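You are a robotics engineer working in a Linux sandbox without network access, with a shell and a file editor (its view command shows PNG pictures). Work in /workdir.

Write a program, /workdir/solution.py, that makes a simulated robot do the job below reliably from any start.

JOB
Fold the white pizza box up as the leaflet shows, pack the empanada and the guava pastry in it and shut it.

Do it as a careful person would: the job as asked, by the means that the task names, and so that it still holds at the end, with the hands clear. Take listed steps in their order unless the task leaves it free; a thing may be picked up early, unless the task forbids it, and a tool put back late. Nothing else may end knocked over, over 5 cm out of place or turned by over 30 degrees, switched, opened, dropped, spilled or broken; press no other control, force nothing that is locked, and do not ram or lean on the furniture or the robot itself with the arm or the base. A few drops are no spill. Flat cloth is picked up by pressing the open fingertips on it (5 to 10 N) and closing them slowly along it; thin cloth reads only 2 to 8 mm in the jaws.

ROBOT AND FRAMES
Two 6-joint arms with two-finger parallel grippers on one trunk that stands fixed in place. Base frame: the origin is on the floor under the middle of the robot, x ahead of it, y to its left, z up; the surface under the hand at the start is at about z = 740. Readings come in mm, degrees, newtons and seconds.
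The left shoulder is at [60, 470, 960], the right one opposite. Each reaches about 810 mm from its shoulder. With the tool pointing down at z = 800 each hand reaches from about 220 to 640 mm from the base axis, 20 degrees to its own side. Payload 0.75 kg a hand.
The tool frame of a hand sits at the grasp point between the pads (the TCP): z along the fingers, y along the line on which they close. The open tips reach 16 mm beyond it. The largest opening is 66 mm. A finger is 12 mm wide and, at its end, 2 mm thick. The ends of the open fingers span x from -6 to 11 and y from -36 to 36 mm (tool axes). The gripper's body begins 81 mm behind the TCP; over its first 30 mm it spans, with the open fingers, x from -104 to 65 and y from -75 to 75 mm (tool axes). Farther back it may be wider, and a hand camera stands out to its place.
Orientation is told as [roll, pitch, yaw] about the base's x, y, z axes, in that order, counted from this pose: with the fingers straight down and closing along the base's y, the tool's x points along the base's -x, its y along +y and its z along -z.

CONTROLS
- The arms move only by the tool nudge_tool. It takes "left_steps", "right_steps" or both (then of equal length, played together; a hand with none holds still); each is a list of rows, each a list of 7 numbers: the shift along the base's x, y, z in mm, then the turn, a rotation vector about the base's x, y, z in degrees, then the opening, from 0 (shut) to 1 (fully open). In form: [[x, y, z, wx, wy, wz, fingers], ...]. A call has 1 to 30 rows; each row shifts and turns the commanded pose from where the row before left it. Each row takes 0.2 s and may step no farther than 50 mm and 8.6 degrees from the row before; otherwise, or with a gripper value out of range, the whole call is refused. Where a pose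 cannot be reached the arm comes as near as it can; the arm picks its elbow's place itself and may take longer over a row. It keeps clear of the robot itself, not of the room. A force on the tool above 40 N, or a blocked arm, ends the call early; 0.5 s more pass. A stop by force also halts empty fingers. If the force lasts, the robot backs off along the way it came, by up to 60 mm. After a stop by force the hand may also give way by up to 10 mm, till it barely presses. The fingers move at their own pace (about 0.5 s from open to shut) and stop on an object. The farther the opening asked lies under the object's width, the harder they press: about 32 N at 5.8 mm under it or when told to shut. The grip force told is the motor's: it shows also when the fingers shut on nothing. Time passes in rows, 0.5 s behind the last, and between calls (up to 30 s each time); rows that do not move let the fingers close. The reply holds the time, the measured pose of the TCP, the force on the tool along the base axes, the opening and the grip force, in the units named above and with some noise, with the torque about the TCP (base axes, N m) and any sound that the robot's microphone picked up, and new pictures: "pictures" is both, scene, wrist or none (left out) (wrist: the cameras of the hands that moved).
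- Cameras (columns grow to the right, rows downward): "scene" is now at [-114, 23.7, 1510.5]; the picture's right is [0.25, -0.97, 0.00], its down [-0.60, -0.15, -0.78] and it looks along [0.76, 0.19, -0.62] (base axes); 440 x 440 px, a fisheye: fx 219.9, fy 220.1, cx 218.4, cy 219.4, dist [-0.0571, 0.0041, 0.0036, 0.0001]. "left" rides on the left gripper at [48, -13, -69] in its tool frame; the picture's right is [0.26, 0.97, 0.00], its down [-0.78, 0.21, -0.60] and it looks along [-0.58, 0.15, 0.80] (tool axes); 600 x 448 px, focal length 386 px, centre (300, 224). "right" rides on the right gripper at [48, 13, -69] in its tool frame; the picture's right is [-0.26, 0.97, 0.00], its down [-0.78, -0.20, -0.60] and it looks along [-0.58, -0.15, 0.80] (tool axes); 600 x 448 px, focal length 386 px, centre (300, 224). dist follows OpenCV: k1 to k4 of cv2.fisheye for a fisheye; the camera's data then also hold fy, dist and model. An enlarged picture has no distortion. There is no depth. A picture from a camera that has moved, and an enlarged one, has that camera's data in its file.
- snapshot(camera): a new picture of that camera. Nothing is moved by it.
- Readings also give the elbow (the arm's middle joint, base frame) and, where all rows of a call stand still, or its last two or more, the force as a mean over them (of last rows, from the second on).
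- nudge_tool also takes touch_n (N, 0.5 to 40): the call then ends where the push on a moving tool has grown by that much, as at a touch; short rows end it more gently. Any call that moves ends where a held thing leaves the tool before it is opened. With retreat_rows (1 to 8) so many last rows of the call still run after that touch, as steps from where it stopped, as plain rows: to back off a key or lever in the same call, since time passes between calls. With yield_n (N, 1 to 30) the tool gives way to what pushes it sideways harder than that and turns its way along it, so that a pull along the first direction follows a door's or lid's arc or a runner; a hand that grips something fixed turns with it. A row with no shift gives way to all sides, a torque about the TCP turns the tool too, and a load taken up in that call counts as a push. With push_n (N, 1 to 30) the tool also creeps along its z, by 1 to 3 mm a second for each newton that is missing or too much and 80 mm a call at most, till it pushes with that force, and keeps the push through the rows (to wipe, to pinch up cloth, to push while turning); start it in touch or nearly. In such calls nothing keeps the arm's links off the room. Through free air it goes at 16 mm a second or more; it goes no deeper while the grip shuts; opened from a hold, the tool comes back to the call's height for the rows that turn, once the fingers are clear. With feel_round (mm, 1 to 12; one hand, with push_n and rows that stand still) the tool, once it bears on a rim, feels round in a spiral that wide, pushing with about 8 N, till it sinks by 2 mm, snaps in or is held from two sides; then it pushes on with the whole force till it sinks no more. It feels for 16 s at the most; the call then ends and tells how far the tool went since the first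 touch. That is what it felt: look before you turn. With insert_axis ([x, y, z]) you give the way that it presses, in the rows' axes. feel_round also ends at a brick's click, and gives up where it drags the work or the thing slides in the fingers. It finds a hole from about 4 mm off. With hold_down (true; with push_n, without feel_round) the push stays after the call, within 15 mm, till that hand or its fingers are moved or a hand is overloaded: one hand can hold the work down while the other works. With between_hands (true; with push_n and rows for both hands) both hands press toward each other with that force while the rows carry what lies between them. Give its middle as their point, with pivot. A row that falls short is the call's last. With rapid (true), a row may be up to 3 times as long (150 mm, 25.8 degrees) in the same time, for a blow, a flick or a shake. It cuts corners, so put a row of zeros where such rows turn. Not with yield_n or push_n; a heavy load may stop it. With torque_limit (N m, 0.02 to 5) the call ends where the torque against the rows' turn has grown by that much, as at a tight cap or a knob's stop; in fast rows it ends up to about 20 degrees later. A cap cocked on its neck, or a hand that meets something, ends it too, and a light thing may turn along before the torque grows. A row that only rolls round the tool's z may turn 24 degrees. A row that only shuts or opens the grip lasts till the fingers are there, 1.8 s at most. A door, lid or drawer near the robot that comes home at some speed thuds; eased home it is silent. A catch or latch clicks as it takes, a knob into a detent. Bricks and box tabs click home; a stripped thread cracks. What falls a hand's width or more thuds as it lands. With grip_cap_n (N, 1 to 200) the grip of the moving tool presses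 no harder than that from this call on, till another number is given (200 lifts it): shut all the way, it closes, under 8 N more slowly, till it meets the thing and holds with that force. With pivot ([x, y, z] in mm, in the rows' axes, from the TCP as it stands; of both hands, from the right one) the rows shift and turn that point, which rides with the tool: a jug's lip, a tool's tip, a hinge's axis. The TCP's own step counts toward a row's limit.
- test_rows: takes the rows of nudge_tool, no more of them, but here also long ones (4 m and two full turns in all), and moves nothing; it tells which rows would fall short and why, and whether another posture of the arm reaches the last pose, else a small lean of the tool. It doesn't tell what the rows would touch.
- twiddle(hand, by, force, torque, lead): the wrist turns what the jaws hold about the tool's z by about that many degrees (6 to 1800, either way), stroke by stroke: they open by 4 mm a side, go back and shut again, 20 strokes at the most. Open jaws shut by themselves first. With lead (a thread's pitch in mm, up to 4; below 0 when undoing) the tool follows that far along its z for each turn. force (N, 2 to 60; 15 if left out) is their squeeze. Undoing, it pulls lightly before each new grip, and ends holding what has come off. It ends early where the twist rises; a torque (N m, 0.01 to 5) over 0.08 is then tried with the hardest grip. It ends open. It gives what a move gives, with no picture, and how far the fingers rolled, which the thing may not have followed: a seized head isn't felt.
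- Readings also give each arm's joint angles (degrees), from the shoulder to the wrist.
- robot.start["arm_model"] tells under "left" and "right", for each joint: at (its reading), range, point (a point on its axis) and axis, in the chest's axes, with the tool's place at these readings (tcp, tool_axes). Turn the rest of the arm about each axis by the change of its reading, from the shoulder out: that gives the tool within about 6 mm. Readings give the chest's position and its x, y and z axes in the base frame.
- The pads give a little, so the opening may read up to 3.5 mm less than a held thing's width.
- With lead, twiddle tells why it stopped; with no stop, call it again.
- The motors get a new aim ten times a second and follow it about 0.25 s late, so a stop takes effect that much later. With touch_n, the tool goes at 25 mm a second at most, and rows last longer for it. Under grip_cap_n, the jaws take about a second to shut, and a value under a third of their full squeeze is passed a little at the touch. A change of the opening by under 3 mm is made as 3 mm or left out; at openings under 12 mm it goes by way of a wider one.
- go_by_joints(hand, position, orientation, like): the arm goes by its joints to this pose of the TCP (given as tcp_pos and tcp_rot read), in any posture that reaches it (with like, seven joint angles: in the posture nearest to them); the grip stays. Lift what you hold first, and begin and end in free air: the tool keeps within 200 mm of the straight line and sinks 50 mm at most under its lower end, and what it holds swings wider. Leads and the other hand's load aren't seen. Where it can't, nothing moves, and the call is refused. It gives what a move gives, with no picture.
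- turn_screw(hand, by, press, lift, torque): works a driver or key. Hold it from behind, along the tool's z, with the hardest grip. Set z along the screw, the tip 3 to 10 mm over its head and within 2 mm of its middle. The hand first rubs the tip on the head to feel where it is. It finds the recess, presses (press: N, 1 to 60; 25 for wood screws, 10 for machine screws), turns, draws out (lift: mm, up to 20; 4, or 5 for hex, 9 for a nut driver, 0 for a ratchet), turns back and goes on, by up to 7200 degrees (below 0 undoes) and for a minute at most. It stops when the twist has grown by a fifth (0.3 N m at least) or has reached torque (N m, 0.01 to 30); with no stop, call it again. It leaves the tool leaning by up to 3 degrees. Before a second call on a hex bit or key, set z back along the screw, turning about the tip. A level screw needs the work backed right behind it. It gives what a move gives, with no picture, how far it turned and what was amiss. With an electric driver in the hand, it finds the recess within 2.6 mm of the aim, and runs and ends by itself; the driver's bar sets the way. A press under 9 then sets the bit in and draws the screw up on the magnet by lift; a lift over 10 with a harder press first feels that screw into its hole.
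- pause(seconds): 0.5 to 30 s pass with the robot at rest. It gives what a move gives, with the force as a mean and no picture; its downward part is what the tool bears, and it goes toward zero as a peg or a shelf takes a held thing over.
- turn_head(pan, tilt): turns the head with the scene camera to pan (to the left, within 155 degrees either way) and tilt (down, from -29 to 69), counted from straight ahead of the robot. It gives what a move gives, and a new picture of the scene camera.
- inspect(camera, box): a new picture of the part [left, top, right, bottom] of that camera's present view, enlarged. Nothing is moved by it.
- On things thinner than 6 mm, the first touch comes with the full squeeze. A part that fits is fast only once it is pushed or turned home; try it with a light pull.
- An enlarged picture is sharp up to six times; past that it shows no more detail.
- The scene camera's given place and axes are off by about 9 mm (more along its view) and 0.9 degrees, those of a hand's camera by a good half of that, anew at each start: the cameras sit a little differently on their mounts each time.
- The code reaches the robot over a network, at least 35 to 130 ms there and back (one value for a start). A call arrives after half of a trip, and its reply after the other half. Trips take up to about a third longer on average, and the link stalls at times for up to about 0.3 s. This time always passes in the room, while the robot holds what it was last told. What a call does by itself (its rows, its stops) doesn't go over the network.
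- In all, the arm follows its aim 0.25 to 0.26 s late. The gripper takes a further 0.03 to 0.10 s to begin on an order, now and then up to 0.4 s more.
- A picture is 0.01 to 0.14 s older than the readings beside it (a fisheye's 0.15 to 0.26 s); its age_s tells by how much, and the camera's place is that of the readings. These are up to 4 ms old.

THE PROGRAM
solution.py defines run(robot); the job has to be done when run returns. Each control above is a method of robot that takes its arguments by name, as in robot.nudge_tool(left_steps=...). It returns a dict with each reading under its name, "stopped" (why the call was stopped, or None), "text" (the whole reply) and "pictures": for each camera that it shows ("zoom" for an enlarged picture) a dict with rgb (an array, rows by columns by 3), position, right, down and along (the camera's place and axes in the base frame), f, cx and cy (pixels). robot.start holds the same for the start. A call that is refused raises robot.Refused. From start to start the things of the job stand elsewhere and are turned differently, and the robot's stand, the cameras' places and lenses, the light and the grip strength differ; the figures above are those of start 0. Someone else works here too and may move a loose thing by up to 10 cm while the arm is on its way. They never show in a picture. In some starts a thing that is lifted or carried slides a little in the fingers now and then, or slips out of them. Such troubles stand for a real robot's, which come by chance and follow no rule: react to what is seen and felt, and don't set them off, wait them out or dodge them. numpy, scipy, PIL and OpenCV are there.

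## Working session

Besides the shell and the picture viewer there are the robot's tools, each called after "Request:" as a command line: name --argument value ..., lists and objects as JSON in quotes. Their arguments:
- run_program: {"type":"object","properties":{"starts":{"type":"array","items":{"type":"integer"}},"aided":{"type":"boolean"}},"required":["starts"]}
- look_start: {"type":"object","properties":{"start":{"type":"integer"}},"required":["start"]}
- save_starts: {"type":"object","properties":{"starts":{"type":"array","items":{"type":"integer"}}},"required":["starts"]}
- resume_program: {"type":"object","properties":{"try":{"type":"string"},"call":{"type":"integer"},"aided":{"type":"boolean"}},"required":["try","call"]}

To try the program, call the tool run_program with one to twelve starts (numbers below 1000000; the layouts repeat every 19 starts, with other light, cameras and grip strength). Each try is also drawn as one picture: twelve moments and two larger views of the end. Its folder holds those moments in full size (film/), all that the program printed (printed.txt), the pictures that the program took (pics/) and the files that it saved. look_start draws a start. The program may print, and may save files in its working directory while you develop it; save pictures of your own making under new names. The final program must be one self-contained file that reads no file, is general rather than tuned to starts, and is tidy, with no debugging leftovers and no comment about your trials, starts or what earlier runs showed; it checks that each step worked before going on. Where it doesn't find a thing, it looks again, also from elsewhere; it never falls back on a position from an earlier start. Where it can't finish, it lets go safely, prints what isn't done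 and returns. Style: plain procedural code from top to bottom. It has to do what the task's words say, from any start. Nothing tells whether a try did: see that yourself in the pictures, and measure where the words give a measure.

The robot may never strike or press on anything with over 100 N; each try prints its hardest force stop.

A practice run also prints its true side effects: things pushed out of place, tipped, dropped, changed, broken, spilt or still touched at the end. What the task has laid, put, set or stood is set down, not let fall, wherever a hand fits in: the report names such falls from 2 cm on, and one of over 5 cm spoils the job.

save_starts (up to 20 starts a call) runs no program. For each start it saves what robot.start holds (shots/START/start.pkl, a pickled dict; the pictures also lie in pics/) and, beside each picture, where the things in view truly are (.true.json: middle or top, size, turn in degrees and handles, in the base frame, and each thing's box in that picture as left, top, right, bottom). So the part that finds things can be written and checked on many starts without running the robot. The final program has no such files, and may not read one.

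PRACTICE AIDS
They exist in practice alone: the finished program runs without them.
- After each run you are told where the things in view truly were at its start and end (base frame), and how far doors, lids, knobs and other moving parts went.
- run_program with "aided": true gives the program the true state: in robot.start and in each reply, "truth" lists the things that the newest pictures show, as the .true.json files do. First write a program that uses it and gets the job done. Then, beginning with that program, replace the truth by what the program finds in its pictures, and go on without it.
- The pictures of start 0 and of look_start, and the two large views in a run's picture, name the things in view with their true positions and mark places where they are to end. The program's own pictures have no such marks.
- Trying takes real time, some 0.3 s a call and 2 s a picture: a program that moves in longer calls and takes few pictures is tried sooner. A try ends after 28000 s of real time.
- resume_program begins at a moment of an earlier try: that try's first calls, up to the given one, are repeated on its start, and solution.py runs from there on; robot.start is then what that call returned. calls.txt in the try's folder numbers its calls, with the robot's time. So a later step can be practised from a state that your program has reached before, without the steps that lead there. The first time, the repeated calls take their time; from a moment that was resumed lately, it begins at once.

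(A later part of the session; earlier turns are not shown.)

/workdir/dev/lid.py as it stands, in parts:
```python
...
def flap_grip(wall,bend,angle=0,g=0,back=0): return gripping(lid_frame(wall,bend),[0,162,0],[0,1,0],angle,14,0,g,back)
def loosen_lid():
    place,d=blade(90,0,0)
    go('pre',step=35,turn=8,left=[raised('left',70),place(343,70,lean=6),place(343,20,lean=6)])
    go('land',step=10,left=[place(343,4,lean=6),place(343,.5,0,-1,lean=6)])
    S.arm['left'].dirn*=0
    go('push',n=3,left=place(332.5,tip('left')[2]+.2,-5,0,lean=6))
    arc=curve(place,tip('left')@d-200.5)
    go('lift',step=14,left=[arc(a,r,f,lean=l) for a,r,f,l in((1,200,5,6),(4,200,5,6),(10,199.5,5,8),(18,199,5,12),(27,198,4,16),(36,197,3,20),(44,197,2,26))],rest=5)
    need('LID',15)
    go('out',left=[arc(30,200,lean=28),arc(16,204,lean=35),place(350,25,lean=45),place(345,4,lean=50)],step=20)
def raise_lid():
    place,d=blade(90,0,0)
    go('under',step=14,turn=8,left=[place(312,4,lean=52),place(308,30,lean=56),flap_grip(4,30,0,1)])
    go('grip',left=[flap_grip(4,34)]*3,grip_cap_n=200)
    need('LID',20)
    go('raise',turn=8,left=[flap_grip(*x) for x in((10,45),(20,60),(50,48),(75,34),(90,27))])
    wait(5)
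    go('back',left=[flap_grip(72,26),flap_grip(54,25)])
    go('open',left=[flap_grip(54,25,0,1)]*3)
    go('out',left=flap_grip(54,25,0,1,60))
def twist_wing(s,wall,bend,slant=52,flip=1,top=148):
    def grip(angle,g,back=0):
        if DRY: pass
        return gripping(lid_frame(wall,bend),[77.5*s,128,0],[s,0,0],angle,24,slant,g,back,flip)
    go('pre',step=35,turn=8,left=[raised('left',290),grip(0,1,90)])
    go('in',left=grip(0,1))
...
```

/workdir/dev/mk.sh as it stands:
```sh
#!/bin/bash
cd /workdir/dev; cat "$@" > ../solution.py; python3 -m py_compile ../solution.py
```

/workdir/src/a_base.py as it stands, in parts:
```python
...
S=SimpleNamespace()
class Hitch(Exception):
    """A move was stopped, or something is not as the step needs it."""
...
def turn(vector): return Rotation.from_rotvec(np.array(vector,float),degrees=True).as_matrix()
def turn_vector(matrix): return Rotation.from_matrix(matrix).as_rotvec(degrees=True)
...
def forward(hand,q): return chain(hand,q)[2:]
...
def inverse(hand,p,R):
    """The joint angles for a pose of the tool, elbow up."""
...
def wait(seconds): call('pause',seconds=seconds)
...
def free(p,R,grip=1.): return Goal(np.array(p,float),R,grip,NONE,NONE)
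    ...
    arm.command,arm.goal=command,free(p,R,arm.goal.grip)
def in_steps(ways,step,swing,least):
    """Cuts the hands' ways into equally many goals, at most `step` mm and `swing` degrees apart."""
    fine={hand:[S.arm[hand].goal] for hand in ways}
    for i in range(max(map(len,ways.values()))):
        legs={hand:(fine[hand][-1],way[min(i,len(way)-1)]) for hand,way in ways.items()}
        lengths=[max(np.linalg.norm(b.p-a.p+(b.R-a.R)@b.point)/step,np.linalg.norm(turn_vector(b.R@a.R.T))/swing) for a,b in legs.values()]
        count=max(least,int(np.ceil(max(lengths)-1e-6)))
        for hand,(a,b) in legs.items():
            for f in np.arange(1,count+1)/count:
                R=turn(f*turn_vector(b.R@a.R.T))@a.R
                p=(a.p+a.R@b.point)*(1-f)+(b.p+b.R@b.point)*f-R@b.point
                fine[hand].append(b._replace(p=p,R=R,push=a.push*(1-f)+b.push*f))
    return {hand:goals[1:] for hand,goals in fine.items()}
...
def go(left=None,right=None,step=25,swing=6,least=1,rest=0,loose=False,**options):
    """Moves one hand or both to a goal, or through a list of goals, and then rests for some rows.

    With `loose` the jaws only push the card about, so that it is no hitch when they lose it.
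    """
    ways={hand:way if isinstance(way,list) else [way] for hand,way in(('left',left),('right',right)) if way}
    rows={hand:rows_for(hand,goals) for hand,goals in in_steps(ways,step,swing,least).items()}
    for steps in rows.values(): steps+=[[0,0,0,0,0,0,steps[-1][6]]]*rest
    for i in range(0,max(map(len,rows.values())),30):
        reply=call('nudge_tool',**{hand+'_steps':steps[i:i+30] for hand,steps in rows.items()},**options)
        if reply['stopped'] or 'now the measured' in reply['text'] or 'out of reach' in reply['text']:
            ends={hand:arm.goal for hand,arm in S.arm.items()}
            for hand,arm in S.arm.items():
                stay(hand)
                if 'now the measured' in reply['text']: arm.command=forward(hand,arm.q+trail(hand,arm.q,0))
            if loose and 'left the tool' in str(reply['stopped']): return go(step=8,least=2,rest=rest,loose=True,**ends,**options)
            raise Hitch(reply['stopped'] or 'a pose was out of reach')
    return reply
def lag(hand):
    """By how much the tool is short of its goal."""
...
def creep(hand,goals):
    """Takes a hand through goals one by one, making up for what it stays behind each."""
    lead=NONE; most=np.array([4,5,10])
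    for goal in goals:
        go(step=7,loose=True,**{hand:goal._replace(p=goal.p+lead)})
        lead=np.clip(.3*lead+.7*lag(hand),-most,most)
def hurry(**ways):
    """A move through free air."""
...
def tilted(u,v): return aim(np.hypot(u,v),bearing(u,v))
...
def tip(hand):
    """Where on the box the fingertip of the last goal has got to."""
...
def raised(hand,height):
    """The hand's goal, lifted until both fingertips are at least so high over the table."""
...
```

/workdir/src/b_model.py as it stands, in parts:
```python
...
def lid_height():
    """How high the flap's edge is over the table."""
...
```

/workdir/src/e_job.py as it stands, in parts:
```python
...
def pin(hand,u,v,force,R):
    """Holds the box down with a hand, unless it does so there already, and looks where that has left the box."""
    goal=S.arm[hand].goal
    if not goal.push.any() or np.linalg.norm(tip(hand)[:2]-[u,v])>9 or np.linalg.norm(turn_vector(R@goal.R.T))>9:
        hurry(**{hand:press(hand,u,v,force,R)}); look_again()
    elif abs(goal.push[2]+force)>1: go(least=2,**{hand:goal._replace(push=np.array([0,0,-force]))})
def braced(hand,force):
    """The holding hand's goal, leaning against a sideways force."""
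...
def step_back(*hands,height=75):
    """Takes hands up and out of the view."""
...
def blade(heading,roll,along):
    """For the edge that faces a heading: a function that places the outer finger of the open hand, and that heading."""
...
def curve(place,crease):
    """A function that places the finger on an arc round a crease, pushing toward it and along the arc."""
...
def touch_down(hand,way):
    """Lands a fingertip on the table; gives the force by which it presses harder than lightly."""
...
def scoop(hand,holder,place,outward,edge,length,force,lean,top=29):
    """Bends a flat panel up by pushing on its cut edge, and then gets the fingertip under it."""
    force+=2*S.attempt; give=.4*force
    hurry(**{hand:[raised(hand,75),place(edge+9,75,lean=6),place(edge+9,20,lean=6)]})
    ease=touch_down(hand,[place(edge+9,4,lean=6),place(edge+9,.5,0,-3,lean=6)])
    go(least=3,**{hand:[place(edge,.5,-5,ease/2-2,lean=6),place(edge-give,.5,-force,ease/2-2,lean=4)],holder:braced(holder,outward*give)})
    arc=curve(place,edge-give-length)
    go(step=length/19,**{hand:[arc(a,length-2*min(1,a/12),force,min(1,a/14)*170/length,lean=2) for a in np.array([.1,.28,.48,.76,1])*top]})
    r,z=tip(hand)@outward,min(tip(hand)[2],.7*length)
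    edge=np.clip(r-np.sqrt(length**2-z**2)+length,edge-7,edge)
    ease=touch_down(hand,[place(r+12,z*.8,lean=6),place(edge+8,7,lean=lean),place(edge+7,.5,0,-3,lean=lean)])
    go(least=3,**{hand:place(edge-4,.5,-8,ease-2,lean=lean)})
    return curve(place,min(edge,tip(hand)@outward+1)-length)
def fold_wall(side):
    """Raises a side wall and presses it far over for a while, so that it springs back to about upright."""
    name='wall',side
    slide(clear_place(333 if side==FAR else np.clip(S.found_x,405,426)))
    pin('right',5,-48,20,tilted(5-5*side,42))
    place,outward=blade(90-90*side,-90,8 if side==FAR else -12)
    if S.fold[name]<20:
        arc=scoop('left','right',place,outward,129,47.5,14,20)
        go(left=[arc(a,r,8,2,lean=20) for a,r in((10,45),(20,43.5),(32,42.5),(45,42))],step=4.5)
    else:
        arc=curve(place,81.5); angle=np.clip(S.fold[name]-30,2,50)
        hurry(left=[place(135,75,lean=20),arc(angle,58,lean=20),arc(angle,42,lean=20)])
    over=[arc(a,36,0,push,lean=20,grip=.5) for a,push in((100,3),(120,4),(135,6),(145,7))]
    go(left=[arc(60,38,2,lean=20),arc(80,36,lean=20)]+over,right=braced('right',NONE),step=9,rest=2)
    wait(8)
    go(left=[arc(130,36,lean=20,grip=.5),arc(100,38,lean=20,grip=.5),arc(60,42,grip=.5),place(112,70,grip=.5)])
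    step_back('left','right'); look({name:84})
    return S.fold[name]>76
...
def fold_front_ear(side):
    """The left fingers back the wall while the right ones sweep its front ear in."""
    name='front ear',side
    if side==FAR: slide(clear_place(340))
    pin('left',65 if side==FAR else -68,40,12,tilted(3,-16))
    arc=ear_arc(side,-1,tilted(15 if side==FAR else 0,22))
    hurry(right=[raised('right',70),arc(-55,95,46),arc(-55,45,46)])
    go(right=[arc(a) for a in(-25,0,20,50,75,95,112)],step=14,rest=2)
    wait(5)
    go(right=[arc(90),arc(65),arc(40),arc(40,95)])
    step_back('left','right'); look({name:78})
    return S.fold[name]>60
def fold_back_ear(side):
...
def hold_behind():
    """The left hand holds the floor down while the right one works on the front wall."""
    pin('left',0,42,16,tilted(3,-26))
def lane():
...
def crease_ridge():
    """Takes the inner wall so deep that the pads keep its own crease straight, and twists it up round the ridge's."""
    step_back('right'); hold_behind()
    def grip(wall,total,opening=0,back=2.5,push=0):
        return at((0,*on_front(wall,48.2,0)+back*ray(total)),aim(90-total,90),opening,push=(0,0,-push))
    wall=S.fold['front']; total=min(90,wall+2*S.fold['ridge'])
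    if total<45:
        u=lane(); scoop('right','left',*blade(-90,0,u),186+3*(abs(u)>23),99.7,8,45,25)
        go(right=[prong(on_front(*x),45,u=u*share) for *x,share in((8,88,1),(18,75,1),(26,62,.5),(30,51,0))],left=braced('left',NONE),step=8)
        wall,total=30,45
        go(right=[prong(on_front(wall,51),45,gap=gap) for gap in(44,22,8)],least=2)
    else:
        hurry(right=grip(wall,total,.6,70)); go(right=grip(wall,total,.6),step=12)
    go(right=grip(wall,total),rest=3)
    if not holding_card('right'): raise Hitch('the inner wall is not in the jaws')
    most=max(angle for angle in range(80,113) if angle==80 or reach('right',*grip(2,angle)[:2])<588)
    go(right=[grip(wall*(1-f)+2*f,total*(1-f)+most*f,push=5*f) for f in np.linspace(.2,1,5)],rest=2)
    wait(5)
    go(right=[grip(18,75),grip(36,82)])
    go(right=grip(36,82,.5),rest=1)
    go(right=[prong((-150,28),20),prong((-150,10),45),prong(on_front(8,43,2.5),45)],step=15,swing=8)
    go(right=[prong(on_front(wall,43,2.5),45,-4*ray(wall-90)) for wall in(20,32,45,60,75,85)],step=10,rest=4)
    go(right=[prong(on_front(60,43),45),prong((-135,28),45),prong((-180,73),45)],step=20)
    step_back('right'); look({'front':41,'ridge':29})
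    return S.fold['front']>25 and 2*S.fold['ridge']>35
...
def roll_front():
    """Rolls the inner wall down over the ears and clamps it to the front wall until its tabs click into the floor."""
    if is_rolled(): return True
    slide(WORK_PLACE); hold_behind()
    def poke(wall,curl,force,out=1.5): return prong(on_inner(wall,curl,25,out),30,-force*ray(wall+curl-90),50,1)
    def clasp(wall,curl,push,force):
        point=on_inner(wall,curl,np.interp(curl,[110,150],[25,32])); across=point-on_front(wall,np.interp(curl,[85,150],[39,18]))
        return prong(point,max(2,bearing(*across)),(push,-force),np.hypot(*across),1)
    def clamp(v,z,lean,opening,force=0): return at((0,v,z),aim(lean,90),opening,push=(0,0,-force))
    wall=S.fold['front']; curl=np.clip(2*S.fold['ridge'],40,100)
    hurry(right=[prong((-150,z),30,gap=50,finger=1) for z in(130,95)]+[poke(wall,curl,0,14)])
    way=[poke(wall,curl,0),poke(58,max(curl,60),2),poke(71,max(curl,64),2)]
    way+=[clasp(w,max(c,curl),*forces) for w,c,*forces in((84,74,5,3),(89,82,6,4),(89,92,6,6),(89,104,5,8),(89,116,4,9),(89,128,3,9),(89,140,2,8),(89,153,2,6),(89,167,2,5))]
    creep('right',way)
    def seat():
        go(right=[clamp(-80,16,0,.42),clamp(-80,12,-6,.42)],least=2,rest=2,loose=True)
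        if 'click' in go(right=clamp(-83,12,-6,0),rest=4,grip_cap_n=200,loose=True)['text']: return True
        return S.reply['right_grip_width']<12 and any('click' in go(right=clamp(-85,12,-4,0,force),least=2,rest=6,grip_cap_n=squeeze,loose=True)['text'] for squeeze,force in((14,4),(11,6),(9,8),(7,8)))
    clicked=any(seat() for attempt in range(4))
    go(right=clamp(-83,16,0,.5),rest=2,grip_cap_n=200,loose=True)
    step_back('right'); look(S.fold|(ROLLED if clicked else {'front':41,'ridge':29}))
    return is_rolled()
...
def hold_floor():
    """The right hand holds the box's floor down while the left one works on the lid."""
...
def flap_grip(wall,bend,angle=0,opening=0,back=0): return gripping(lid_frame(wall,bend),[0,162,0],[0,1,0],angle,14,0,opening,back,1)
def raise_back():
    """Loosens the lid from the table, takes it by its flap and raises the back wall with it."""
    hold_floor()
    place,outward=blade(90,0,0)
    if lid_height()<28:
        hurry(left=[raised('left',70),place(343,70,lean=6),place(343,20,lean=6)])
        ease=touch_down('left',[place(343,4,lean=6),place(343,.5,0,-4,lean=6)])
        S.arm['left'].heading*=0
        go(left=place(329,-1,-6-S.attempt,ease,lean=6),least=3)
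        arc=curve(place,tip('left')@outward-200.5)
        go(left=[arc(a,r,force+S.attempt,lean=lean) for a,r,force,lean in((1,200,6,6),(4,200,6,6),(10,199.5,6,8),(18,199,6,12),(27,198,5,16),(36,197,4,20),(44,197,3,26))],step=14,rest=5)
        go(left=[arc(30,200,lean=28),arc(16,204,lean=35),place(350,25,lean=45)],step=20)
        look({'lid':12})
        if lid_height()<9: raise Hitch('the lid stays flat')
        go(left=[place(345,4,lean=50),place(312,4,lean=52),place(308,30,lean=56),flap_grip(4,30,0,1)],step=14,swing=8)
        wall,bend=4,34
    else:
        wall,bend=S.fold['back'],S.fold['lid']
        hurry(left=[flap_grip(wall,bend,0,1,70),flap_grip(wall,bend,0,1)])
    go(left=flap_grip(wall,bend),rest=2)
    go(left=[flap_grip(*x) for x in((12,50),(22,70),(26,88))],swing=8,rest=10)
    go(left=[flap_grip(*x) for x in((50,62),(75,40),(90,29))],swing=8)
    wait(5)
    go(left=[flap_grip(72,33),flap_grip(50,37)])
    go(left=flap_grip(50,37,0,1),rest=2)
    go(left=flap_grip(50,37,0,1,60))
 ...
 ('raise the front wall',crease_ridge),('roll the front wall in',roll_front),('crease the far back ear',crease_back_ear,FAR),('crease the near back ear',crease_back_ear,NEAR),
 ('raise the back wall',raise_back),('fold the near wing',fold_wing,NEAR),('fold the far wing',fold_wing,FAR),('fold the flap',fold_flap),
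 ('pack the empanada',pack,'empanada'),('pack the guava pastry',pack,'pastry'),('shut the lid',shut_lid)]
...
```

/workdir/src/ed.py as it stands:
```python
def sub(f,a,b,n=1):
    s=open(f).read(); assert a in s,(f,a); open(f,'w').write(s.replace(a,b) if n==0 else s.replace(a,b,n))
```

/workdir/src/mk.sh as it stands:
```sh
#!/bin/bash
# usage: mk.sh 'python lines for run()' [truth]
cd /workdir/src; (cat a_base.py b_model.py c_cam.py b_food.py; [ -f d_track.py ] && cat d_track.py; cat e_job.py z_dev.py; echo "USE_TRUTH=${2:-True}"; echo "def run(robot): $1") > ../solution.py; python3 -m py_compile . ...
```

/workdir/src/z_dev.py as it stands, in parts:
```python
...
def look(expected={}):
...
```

```bash
cd /workdir/src; cat > /tmp/x.py <<'E'
from ed import sub
f='a_base.py'
sub(f,'''def in_steps(''','''def unwound(hand,way):
    """A way, with a goal put in halfway wherever the shortest turn would wind the last joint past its end."""
    goals=[S.arm[hand].goal]
    for b in way:
        a=goals[-1]; p=(a.p+b.p)/2; q=(inverse(hand,a.p,a.R)+inverse(hand,b.p,b.R))/2
        if abs(inverse(hand,p,turn(turn_vector(b.R@a.R.T)/2)@a.R)[5]-q[5])>90: goals.append(free(p,forward(hand,q)[1],a.grip))
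        goals.append(b)
    return goals[1:]
def in_steps(''')
sub(f,"ways={hand:way if isinstance(way,list) else [way] for hand","ways={hand:unwound(hand,way if isinstance(way,list) else [way]) for hand")
sub(f,'''        lead=np.clip(.3*lead+.7*lag(hand),-most,most)
''','''        if np.linalg.norm(lag(hand))>13: raise Hitch('the card has jammed')
        lead=np.clip(.3*lead+.7*lag(hand),-most,most)
''')
f='e_job.py'
sub(f,'''    elif abs(goal.push[2]+force)>1: go(least=2,**{hand:goal._replace(push=np.array([0,0,-force]))})
''','')
sub(f,"force+=2*S.attempt; give=.4*force","force+=1.5*S.attempt; give=.4*force; clear=1+length/8")
sub(f,"place(edge+8,7,lean=lean),place(edge+7,.5,0,-3,lean=lean)])","place(edge+clear+1,7,lean=lean),place(edge+clear,.5,0,-3,lean=lean)])")
sub(f,'''    return curve(place,min(edge''','''    if tip(hand)@outward>edge+2.5: raise Hitch('the fingertip is not under the card')
    return curve(place,min(edge''')
sub(f,"129,47.5,14,20)","129,47.5,15,20)")
sub(f,"99.7,8,45,25)","99.7,9.5,45,25)")
sub(f,"look({name:84})","look({name:84}|{(ear,side):S.fold[ear,side] if S.attempt else -8 for ear in('front ear','back ear')})")
sub(f,'''for a in(-25,0,20,50,75,95,112)],step=14,rest=2)
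    wait(5)
    go(right=[arc(90),arc(65),arc(40),arc(40,95)])
    step_back('left','right'); look({name:78})
    return S.fold[name]>60''','''for a in(-25,0,20,50,75,95,112,124-4*side+3*S.attempt)],step=14,rest=2)
    wait(7)
    go(right=[arc(95),arc(65),arc(45),arc(45,95)])
    step_back('left','right'); look({name:87})
    return S.fold[name]>81-4*S.attempt''')
sub(f,"pin('left',0,42,16,tilted(3,-26))","pin('left',0,42,14,tilted(3,-26))")
sub(f,"np.interp(curl,[85,150],[39,18])","np.interp(curl,[85,150],[34,18])")
sub(f,"((84,74,5,3),(89,82,6,4),(89,92,6,6),(89,104,5,8),(89,116,4,9),(89,128,3,9),(89,140,2,8),(89,153,2,6),(89,167,2,5))",
 "((82,74,3,3),(86,84,4,4),(87,94,4,6),(88,104,4,8),(88,116,3,9),(89,128,3,9),(89,140,2,8),(89,153,2,6),(89,167,2,5))")
s=open(f).read(); a=s.index("def raise_back():"); b=s.index("    go(left=flap_grip(wall,bend),rest=2)")
s=s[:a]+'''def loosen_lid():
    """Bends the flat lid up by pushing on the flap's edge, so that it stays clear of the table."""
    if lid_height()>25: return True
    hold_floor()
    place,outward=blade(90,0,0)
    hurry(left=[raised('left',70),place(343,70,lean=6),place(343,20,lean=6)])
    ease=touch_down('left',[place(343,4,lean=6),place(343,.5,0,-4,lean=6)])
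    S.arm['left'].heading*=0
    go(left=place(329,-1,-6-S.attempt,ease,lean=6),least=3)
    arc=curve(place,tip('left')@outward-200.5)
    go(left=[arc(a,r,force+S.attempt,lean=lean) for a,r,force,lean in((1,200,6,6),(4,200,6,6),(10,199.5,6,8),(18,199,6,12),(27,198,5,16),(36,197,4,20),(44,197,3,26))],step=14,rest=5)
    go(left=[arc(30,200,lean=28),arc(16,204,lean=35),place(352,25,lean=45)],step=20)
    look({'lid':12})
    return lid_height()>14
def raise_back():
    """Takes the lid by its flap and raises the back wall with it."""
    hold_floor()
    wall,bend,height=S.fold['back'],S.fold['lid'],lid_height()
    if height<75:
        place,_=blade(90,0,0); low=max(5,height-30); wall,bend=4,34
        if np.linalg.norm(tip('left')-[0,352,25])>15: hurry(left=[raised('left',110),place(352,110,lean=45)])
        go(left=[place(346,low,lean=50),place(312,low,lean=52),place(308,low+18,lean=56),flap_grip(4,30,0,1)],step=14,swing=8)
    else:
        hurry(left=[raised('left',height+60),flap_grip(wall,bend,0,1,70),flap_grip(wall,bend,0,1)])
'''+s[b:]
open(f,'w').write(s)
sub(f,"('raise the back wall',raise_back)","('loosen the lid',loosen_lid),('raise the back wall',raise_back)")
E
PYTHONPATH=.:$PYTHONPATH python3 /tmp/x.py; ./mk.sh "dev_run(robot,None,18,3)" False; STAND=520 python3 dry.py 0 18 9 15 2>&1 | cut -c1-200 | tail -30; cat t_track.py
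```

```text
 43.6 touch_down:2    n3   gap 11! | l r513-513 pl190 st41 lo82 999 q[ 39 47 76  4 62 -53]
 44.8 scoop:5         n6   gap 10! | l r496-511 pl171 st44 lo81 999 q[ 40 44 82  3 57 -51] | r r511-511 pl92 st106 lo25 999 q[56 53 76 59 26 7]
 46.6 scoop:7         n11  gap 11! | l r484-489 pl162 st64 lo82 999 q[ 41 40 85  2 56 -49]
 55.0 fold_wall:13    n10  gap  5! | l r492-522 pl147 st71 lo92 999 q[ 41 42 83 14 71 -56] | r r511-511 pl92 st106 lo25 999 q[56 53 76 59 26 7]
 66.0 fold_wall:15    n6   gap 10! | l r497-527 pl156 st71 lo99 999 q[ 38 42 70  8 77 -55]
102.2 fold_wall:13    n10  gap  4! | l r379-400 pl55 st140 lo92 999 q[ 52 29 109 -30 33 -14] | r r533-533 pl145 st59 lo20 999 q[53 57 68 49 21 12]
113.2 fold_wall:15    n6   gap 10! | l r382-396 pl58 st150 lo98 999 q[ 57 19 113 -15 43 -22]
118.6 pin:4           n19  gap 99  | l r329-356 pl86 st130 lo74 LS2! q[ 40 26 120 27 23 15]
145.8 drag:9          n7   gap 99  | l r379-429 pl94 st55 lo72 RBE2! q[ 42 29 114 -15 48 53] | r r486-526 pl94 st50 lo59 RFE18 q[54 45 85 27 33 33]
152.6 pin:4           n16  gap 99  | l r329-410 pl154 st62 lo74 RS3! q[ 34 33 107 23 31 15]
273.0 creep:4         n2   gap 92  | r r419-431 pl86 st132 lo62 IW5! q[ 50 36 101 70 26 -10]
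274.0 creep:4         n1   gap 88  | r r443-443 pl87 st137 lo78 IW2! q[52 36 97 55 27 6]
274.8 creep:4         n1   gap 84  | r r453-453 pl87 st138 lo82 IW1! q[53 37 94 43 28 18]
275.6 creep:4         n1   gap 78  | r r465-465 pl86 st138 lo86 IW1! q[54 38 91 32 31 29]
276.4 creep:4         n2   gap 62  | r r474-483 pl86 st139 lo90 IW3! q[55 41 86 20 37 41]
277.4 creep:4         n1   gap 50  | r r498-498 pl86 st139 lo98 IW5! q[57 43 81 13 43 48]
278.2 creep:4         n2   gap 38  | r r506-515 pl86 st139 lo98 IW2! q[58 46 75 7 51 54]
279.2 creep:4         n2   gap 26  | r r526-538 pl86 st140 lo98 IW1! q[59 50 66 1 62 59]
280.2 seat:1          n4   gap 11! | r r541-564 pl85 st136 lo87 IW1! q[61 57 54 -3 74 62]
283.6 roll_front:19   n1   gap 25  | r r542-542 pl85 st139 lo94 IW4! q[60 51 65 0 64 60]
365.6 fold_wing:10    n21  gap 82  | l r264-425 pl76 st205 lo204 FLAP1! q[ 38 13 105 17 80 10]
377.8 fold_wing:12    n9   gap 81  | l r408-425 pl98 st213 lo216 FLAP1! q[ 58 10 107 -6 76 -26]
390.6 fold_wing:10    n21  gap 78  | l r360-548 pl129 st37 lo199 FLAP1! q[ 47  4 118 -28 41 -92]
402.8 fold_wing:12    n9   gap 77  | l r376-495 pl135 st163 lo211 FLAP1! q[ 44 26 82 -13 82 -47]
416.0 fold_flap:8     n10  gap 99  | l r359-383 pl85 st128 lo54 FLAP0! q[ 43 32 115 -33 69 64]
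424.0 fold_flap:11    n6   gap 99  | l r332-363 pl85 st136 lo76 FLAP2! q[ 32  6 123 -13 59 40]
426.8 fold_flap:13    n3   gap 99  | l r351-375 pl142 st193 lo206 FLAP2! q[ 35  0 115 -12 73 39]
486.0 shut_lid:20     n29  gap 99  | l r275-306 pl85 st111 lo11 LID0! q[ 24 30 131 104 57 -69] | r r425-425 pl86 st131 lo63 999 q[ 50 36 102 76 26 -16]
492.4 shut_lid:21     n6   gap 99  | l r307-322 pl85 st123 lo36 LID0! q[ 31 25 127 90 38 -49] | r r425-425 pl86 st131 lo63 999 q[ 50 36 102 76 26 -16]
start 15 time 520
from t_lib import *
import multiprocessing as mp
cv2.setNumThreads(1)
def cases(pat='../runs/0[78]*/zoom_*.pkl'):
    out=[]; prev={}
    for f in sorted(glob.glob(pat)):
        d=pickle.load(open(f,'rb'))
        if d['tag'].startswith('look') and d['bias'] is not None and M.true_place(d['things']) is not None: out.append(f)
    return out
def conv(t): return M.true_folds(t) if 'inner' in t else t
def setup(f):
    d=load(f); M.set_box(d['box'])
    guess=dict(dict.fromkeys(M.PANELS,0.),**dict(zip(M.PLACE,d['box']))); guess.update(conv(d['fold']))
    true=dict(guess); true.update(M.true_folds(d['true'])); true.update(zip(M.PLACE,M.true_place(d['things'])+d['bias']))
    S.rolled=guess['front']>80 and 'front' not in d['expected']
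    if 'front' in d['expected'] and guess['front']>80:
        d['expected']={'front':90,'ridge':90}; guess.update({(p,s):a for s in(-1,1) for p,a in(('wall',84),('front ear',78))})
    return d,guess,true
def draw(d,state,col,im,k=2):
    c=M.true_camera(d); names=list(M.PANELS); P,_=M.edge_points(state,names); seen=M.edge_weights(c,state,names)>0
    for p in M.project(c,P.T[seen]): cv2.circle(im,tuple(np.round((p*k+(k-1)/2)*8).astype(int).tolist()),10,col,-1,cv2.LINE_AA,3)
def one(f):
    d,guess,true=setup(f); t=time.process_time()
    if os.environ.get('OFF'):
        rng=np.random.default_rng(len(f)+int(f[-7:-4])); a=rng.integers(8)*45; r=rng.uniform(45,100); guess['x']+=r*np.cos(np.radians(a)); guess['y']+=r*np.sin(np.radians(a))
    if MODE=='true': guess=dict(true)
    state,score=M.track(d,guess,{k:0 for g in M.FOLD_GROUPS for k in g} if MODE=='all' else {k:0 for k in d['expected'] if k!='inner'})
    shown=[k for k in M.SHORT if k!='inner' and 'white pizza box '+M.SHORT[k][1] in d['things']]
    return f,state,true,score,shown,time.process_time()-t
MODE=os.environ.get('MODE','')
if __name__=='__main__':
    for a in sys.argv[1:]:
        if '=' in a: exec(a,vars(M))
    M.EDGES={name:M.panel_edges(name) for name in M.PANELS}
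    fs=cases(os.environ.get('PAT','../runs/0[78]*/zoom_*.pkl'))[::int(os.environ.get('EVERY',1))]
    with mp.Pool(2) as p: res=p.map(one,fs,4)
    pickle.dump(res,open('/tmp/track.pkl','wb'))
    E=np.array([[s[k]-t[k] for k in M.PLACE] for _,s,t,*_ in res]); print(len(res),'time',np.mean([r[-1] for r in res]).round(2),'median',np.median(E,0).round(2).tolist(),'p90',np.percentile(abs(E),90,0).round(2).tolist(),'max',abs(E).max(0).round(2).tolist(),'min score',np.sort([r[3] for r in res])[:6].round(2).tolist())
    print(*[f"{M.SHORT[k][0]}:{np.median(e):.1f}/{np.percentile(np.abs(e),90):.1f}" for k in M.SHORT if k!='inner' and (e:=[s[k]-t[k] for _,s,t,_,sh,_ in res if k in sh and t[k]>3])])
    n=0
    if os.environ.get('OFF'): print('false',np.sort([r[3] for r,e in zip(res,E) if abs(e).max()>6])[::-1][:15].round(2).tolist()); sys.exit()
    for (f,s,t,score,shown,_),e in zip(res,E):
        bad=[f'{M.SHORT[k][0]}={s[k]:.0f}({t[k]:.0f})' for k in shown if abs(s[k]-t[k])>8]
        if bad or (abs(e)>[3.5,3.5,1.2]).any():
            n+=1
            if n<=int(os.environ.get('N',25)): print(f[8:-4].replace('start','').replace('/zoom',''),e,'%.2f'%score,*bad)
    print('bad',n)
```

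```bash
cd /workdir/src; cat > /tmp/x.py <<'E'
from ed import sub
f='e_job.py'
sub(f,"""place(352,25,lean=45)],step=20)
    look({'lid':12})""","""place(352,25,lean=45)],step=20)
    hurry(left=place(352,110,lean=45)); look({'lid':12})""")
sub(f,"        if np.linalg.norm(tip('left')-[0,352,25])>15: hurry(left=[raised('left',110),place(352,110,lean=45)])\n","        hurry(left=[raised('left',110),place(352,110,lean=45),place(352,low+15,lean=45)])\n")
E
PYTHONPATH=.:$PYTHONPATH python3 /tmp/x.py; ./mk.sh "dev_run(robot,None,18,3)" False; STAND=520 python3 dry.py 11 12 v 9 2>&1 | cut -c1-150 | tail -22
```

```text
== 11 loosen the lid t=324
324.0 loosen_lid:5    n6   gap 99  | l r281-329 pl86 st141 lo101 999 q[ 12 14 136 12 30  1]
325.8 touch_down:2    n3   gap 99  | l r280-280 pl85 st132 lo82 999 q[ 12 18 136 14 26 -1]
327.0 loosen_lid:8    n3   gap 99  | l r281-284 pl85 st131 lo80 999 q[ 15 18 136 14 25  2]
328.2 loosen_lid:10   n14  gap 99  | l r284-307 pl85 st134 lo85 999 q[ 11 -4 130 33 53 -8]
332.6 loosen_lid:11   n9   gap 99  | l r278-300 pl86 st133 lo64 999 q[-18 22 134 54 56 -63]
335.0 loosen_lid:12   n3   gap 99  | l r289-297 pl94 st147 lo92 999 q[-18  6 133 47 67 -47]
== 12 raise the back wall t=336
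336.2 raise_back:6    n5   gap 99  | l r289-297 pl86 st134 lo66 999 q[-18 22 134 54 56 -62]
337.8 raise_back:7    n11  gap 99  | l r283-295 pl85 st122 lo38 FLAP22 q[-14 17 136 61 66 -61]
340.6 raise_back:10   n1   gap 99  | l r281-281 pl110 st159 lo114 999 q[-11 12 136 60 64 -55]
341.8 raise_back:11   n11  gap 37  | l r281-527 pl123 st170 lo140 999 q[ 57 32 70 -13 98 57]
346.6 raise_back:12   n4   gap 16  | l r533-590 pl178 st278 lo252 999 q[ 61 49 37 -16 119 56]
353.0 raise_back:14   n6   gap 41  | l r428-566 pl182 st283 lo265 999 q[ 43  5 102  2 72 42]
354.8 raise_back:15   n1   gap 99  | l r428-428 pl185 st286 lo292 999 q[ 43  5 102  2 72 42]
356.0 raise_back:16   n3   gap 99  | l r437-458 pl199 st295 lo312 999 q[42 2 93 2 83 42]
357.2 raise_back:17   n7   gap 99  | l r401-469 pl243 st999 lo368 999 q[ 6 -15 108  3 86  6]
start 9 time 359
```

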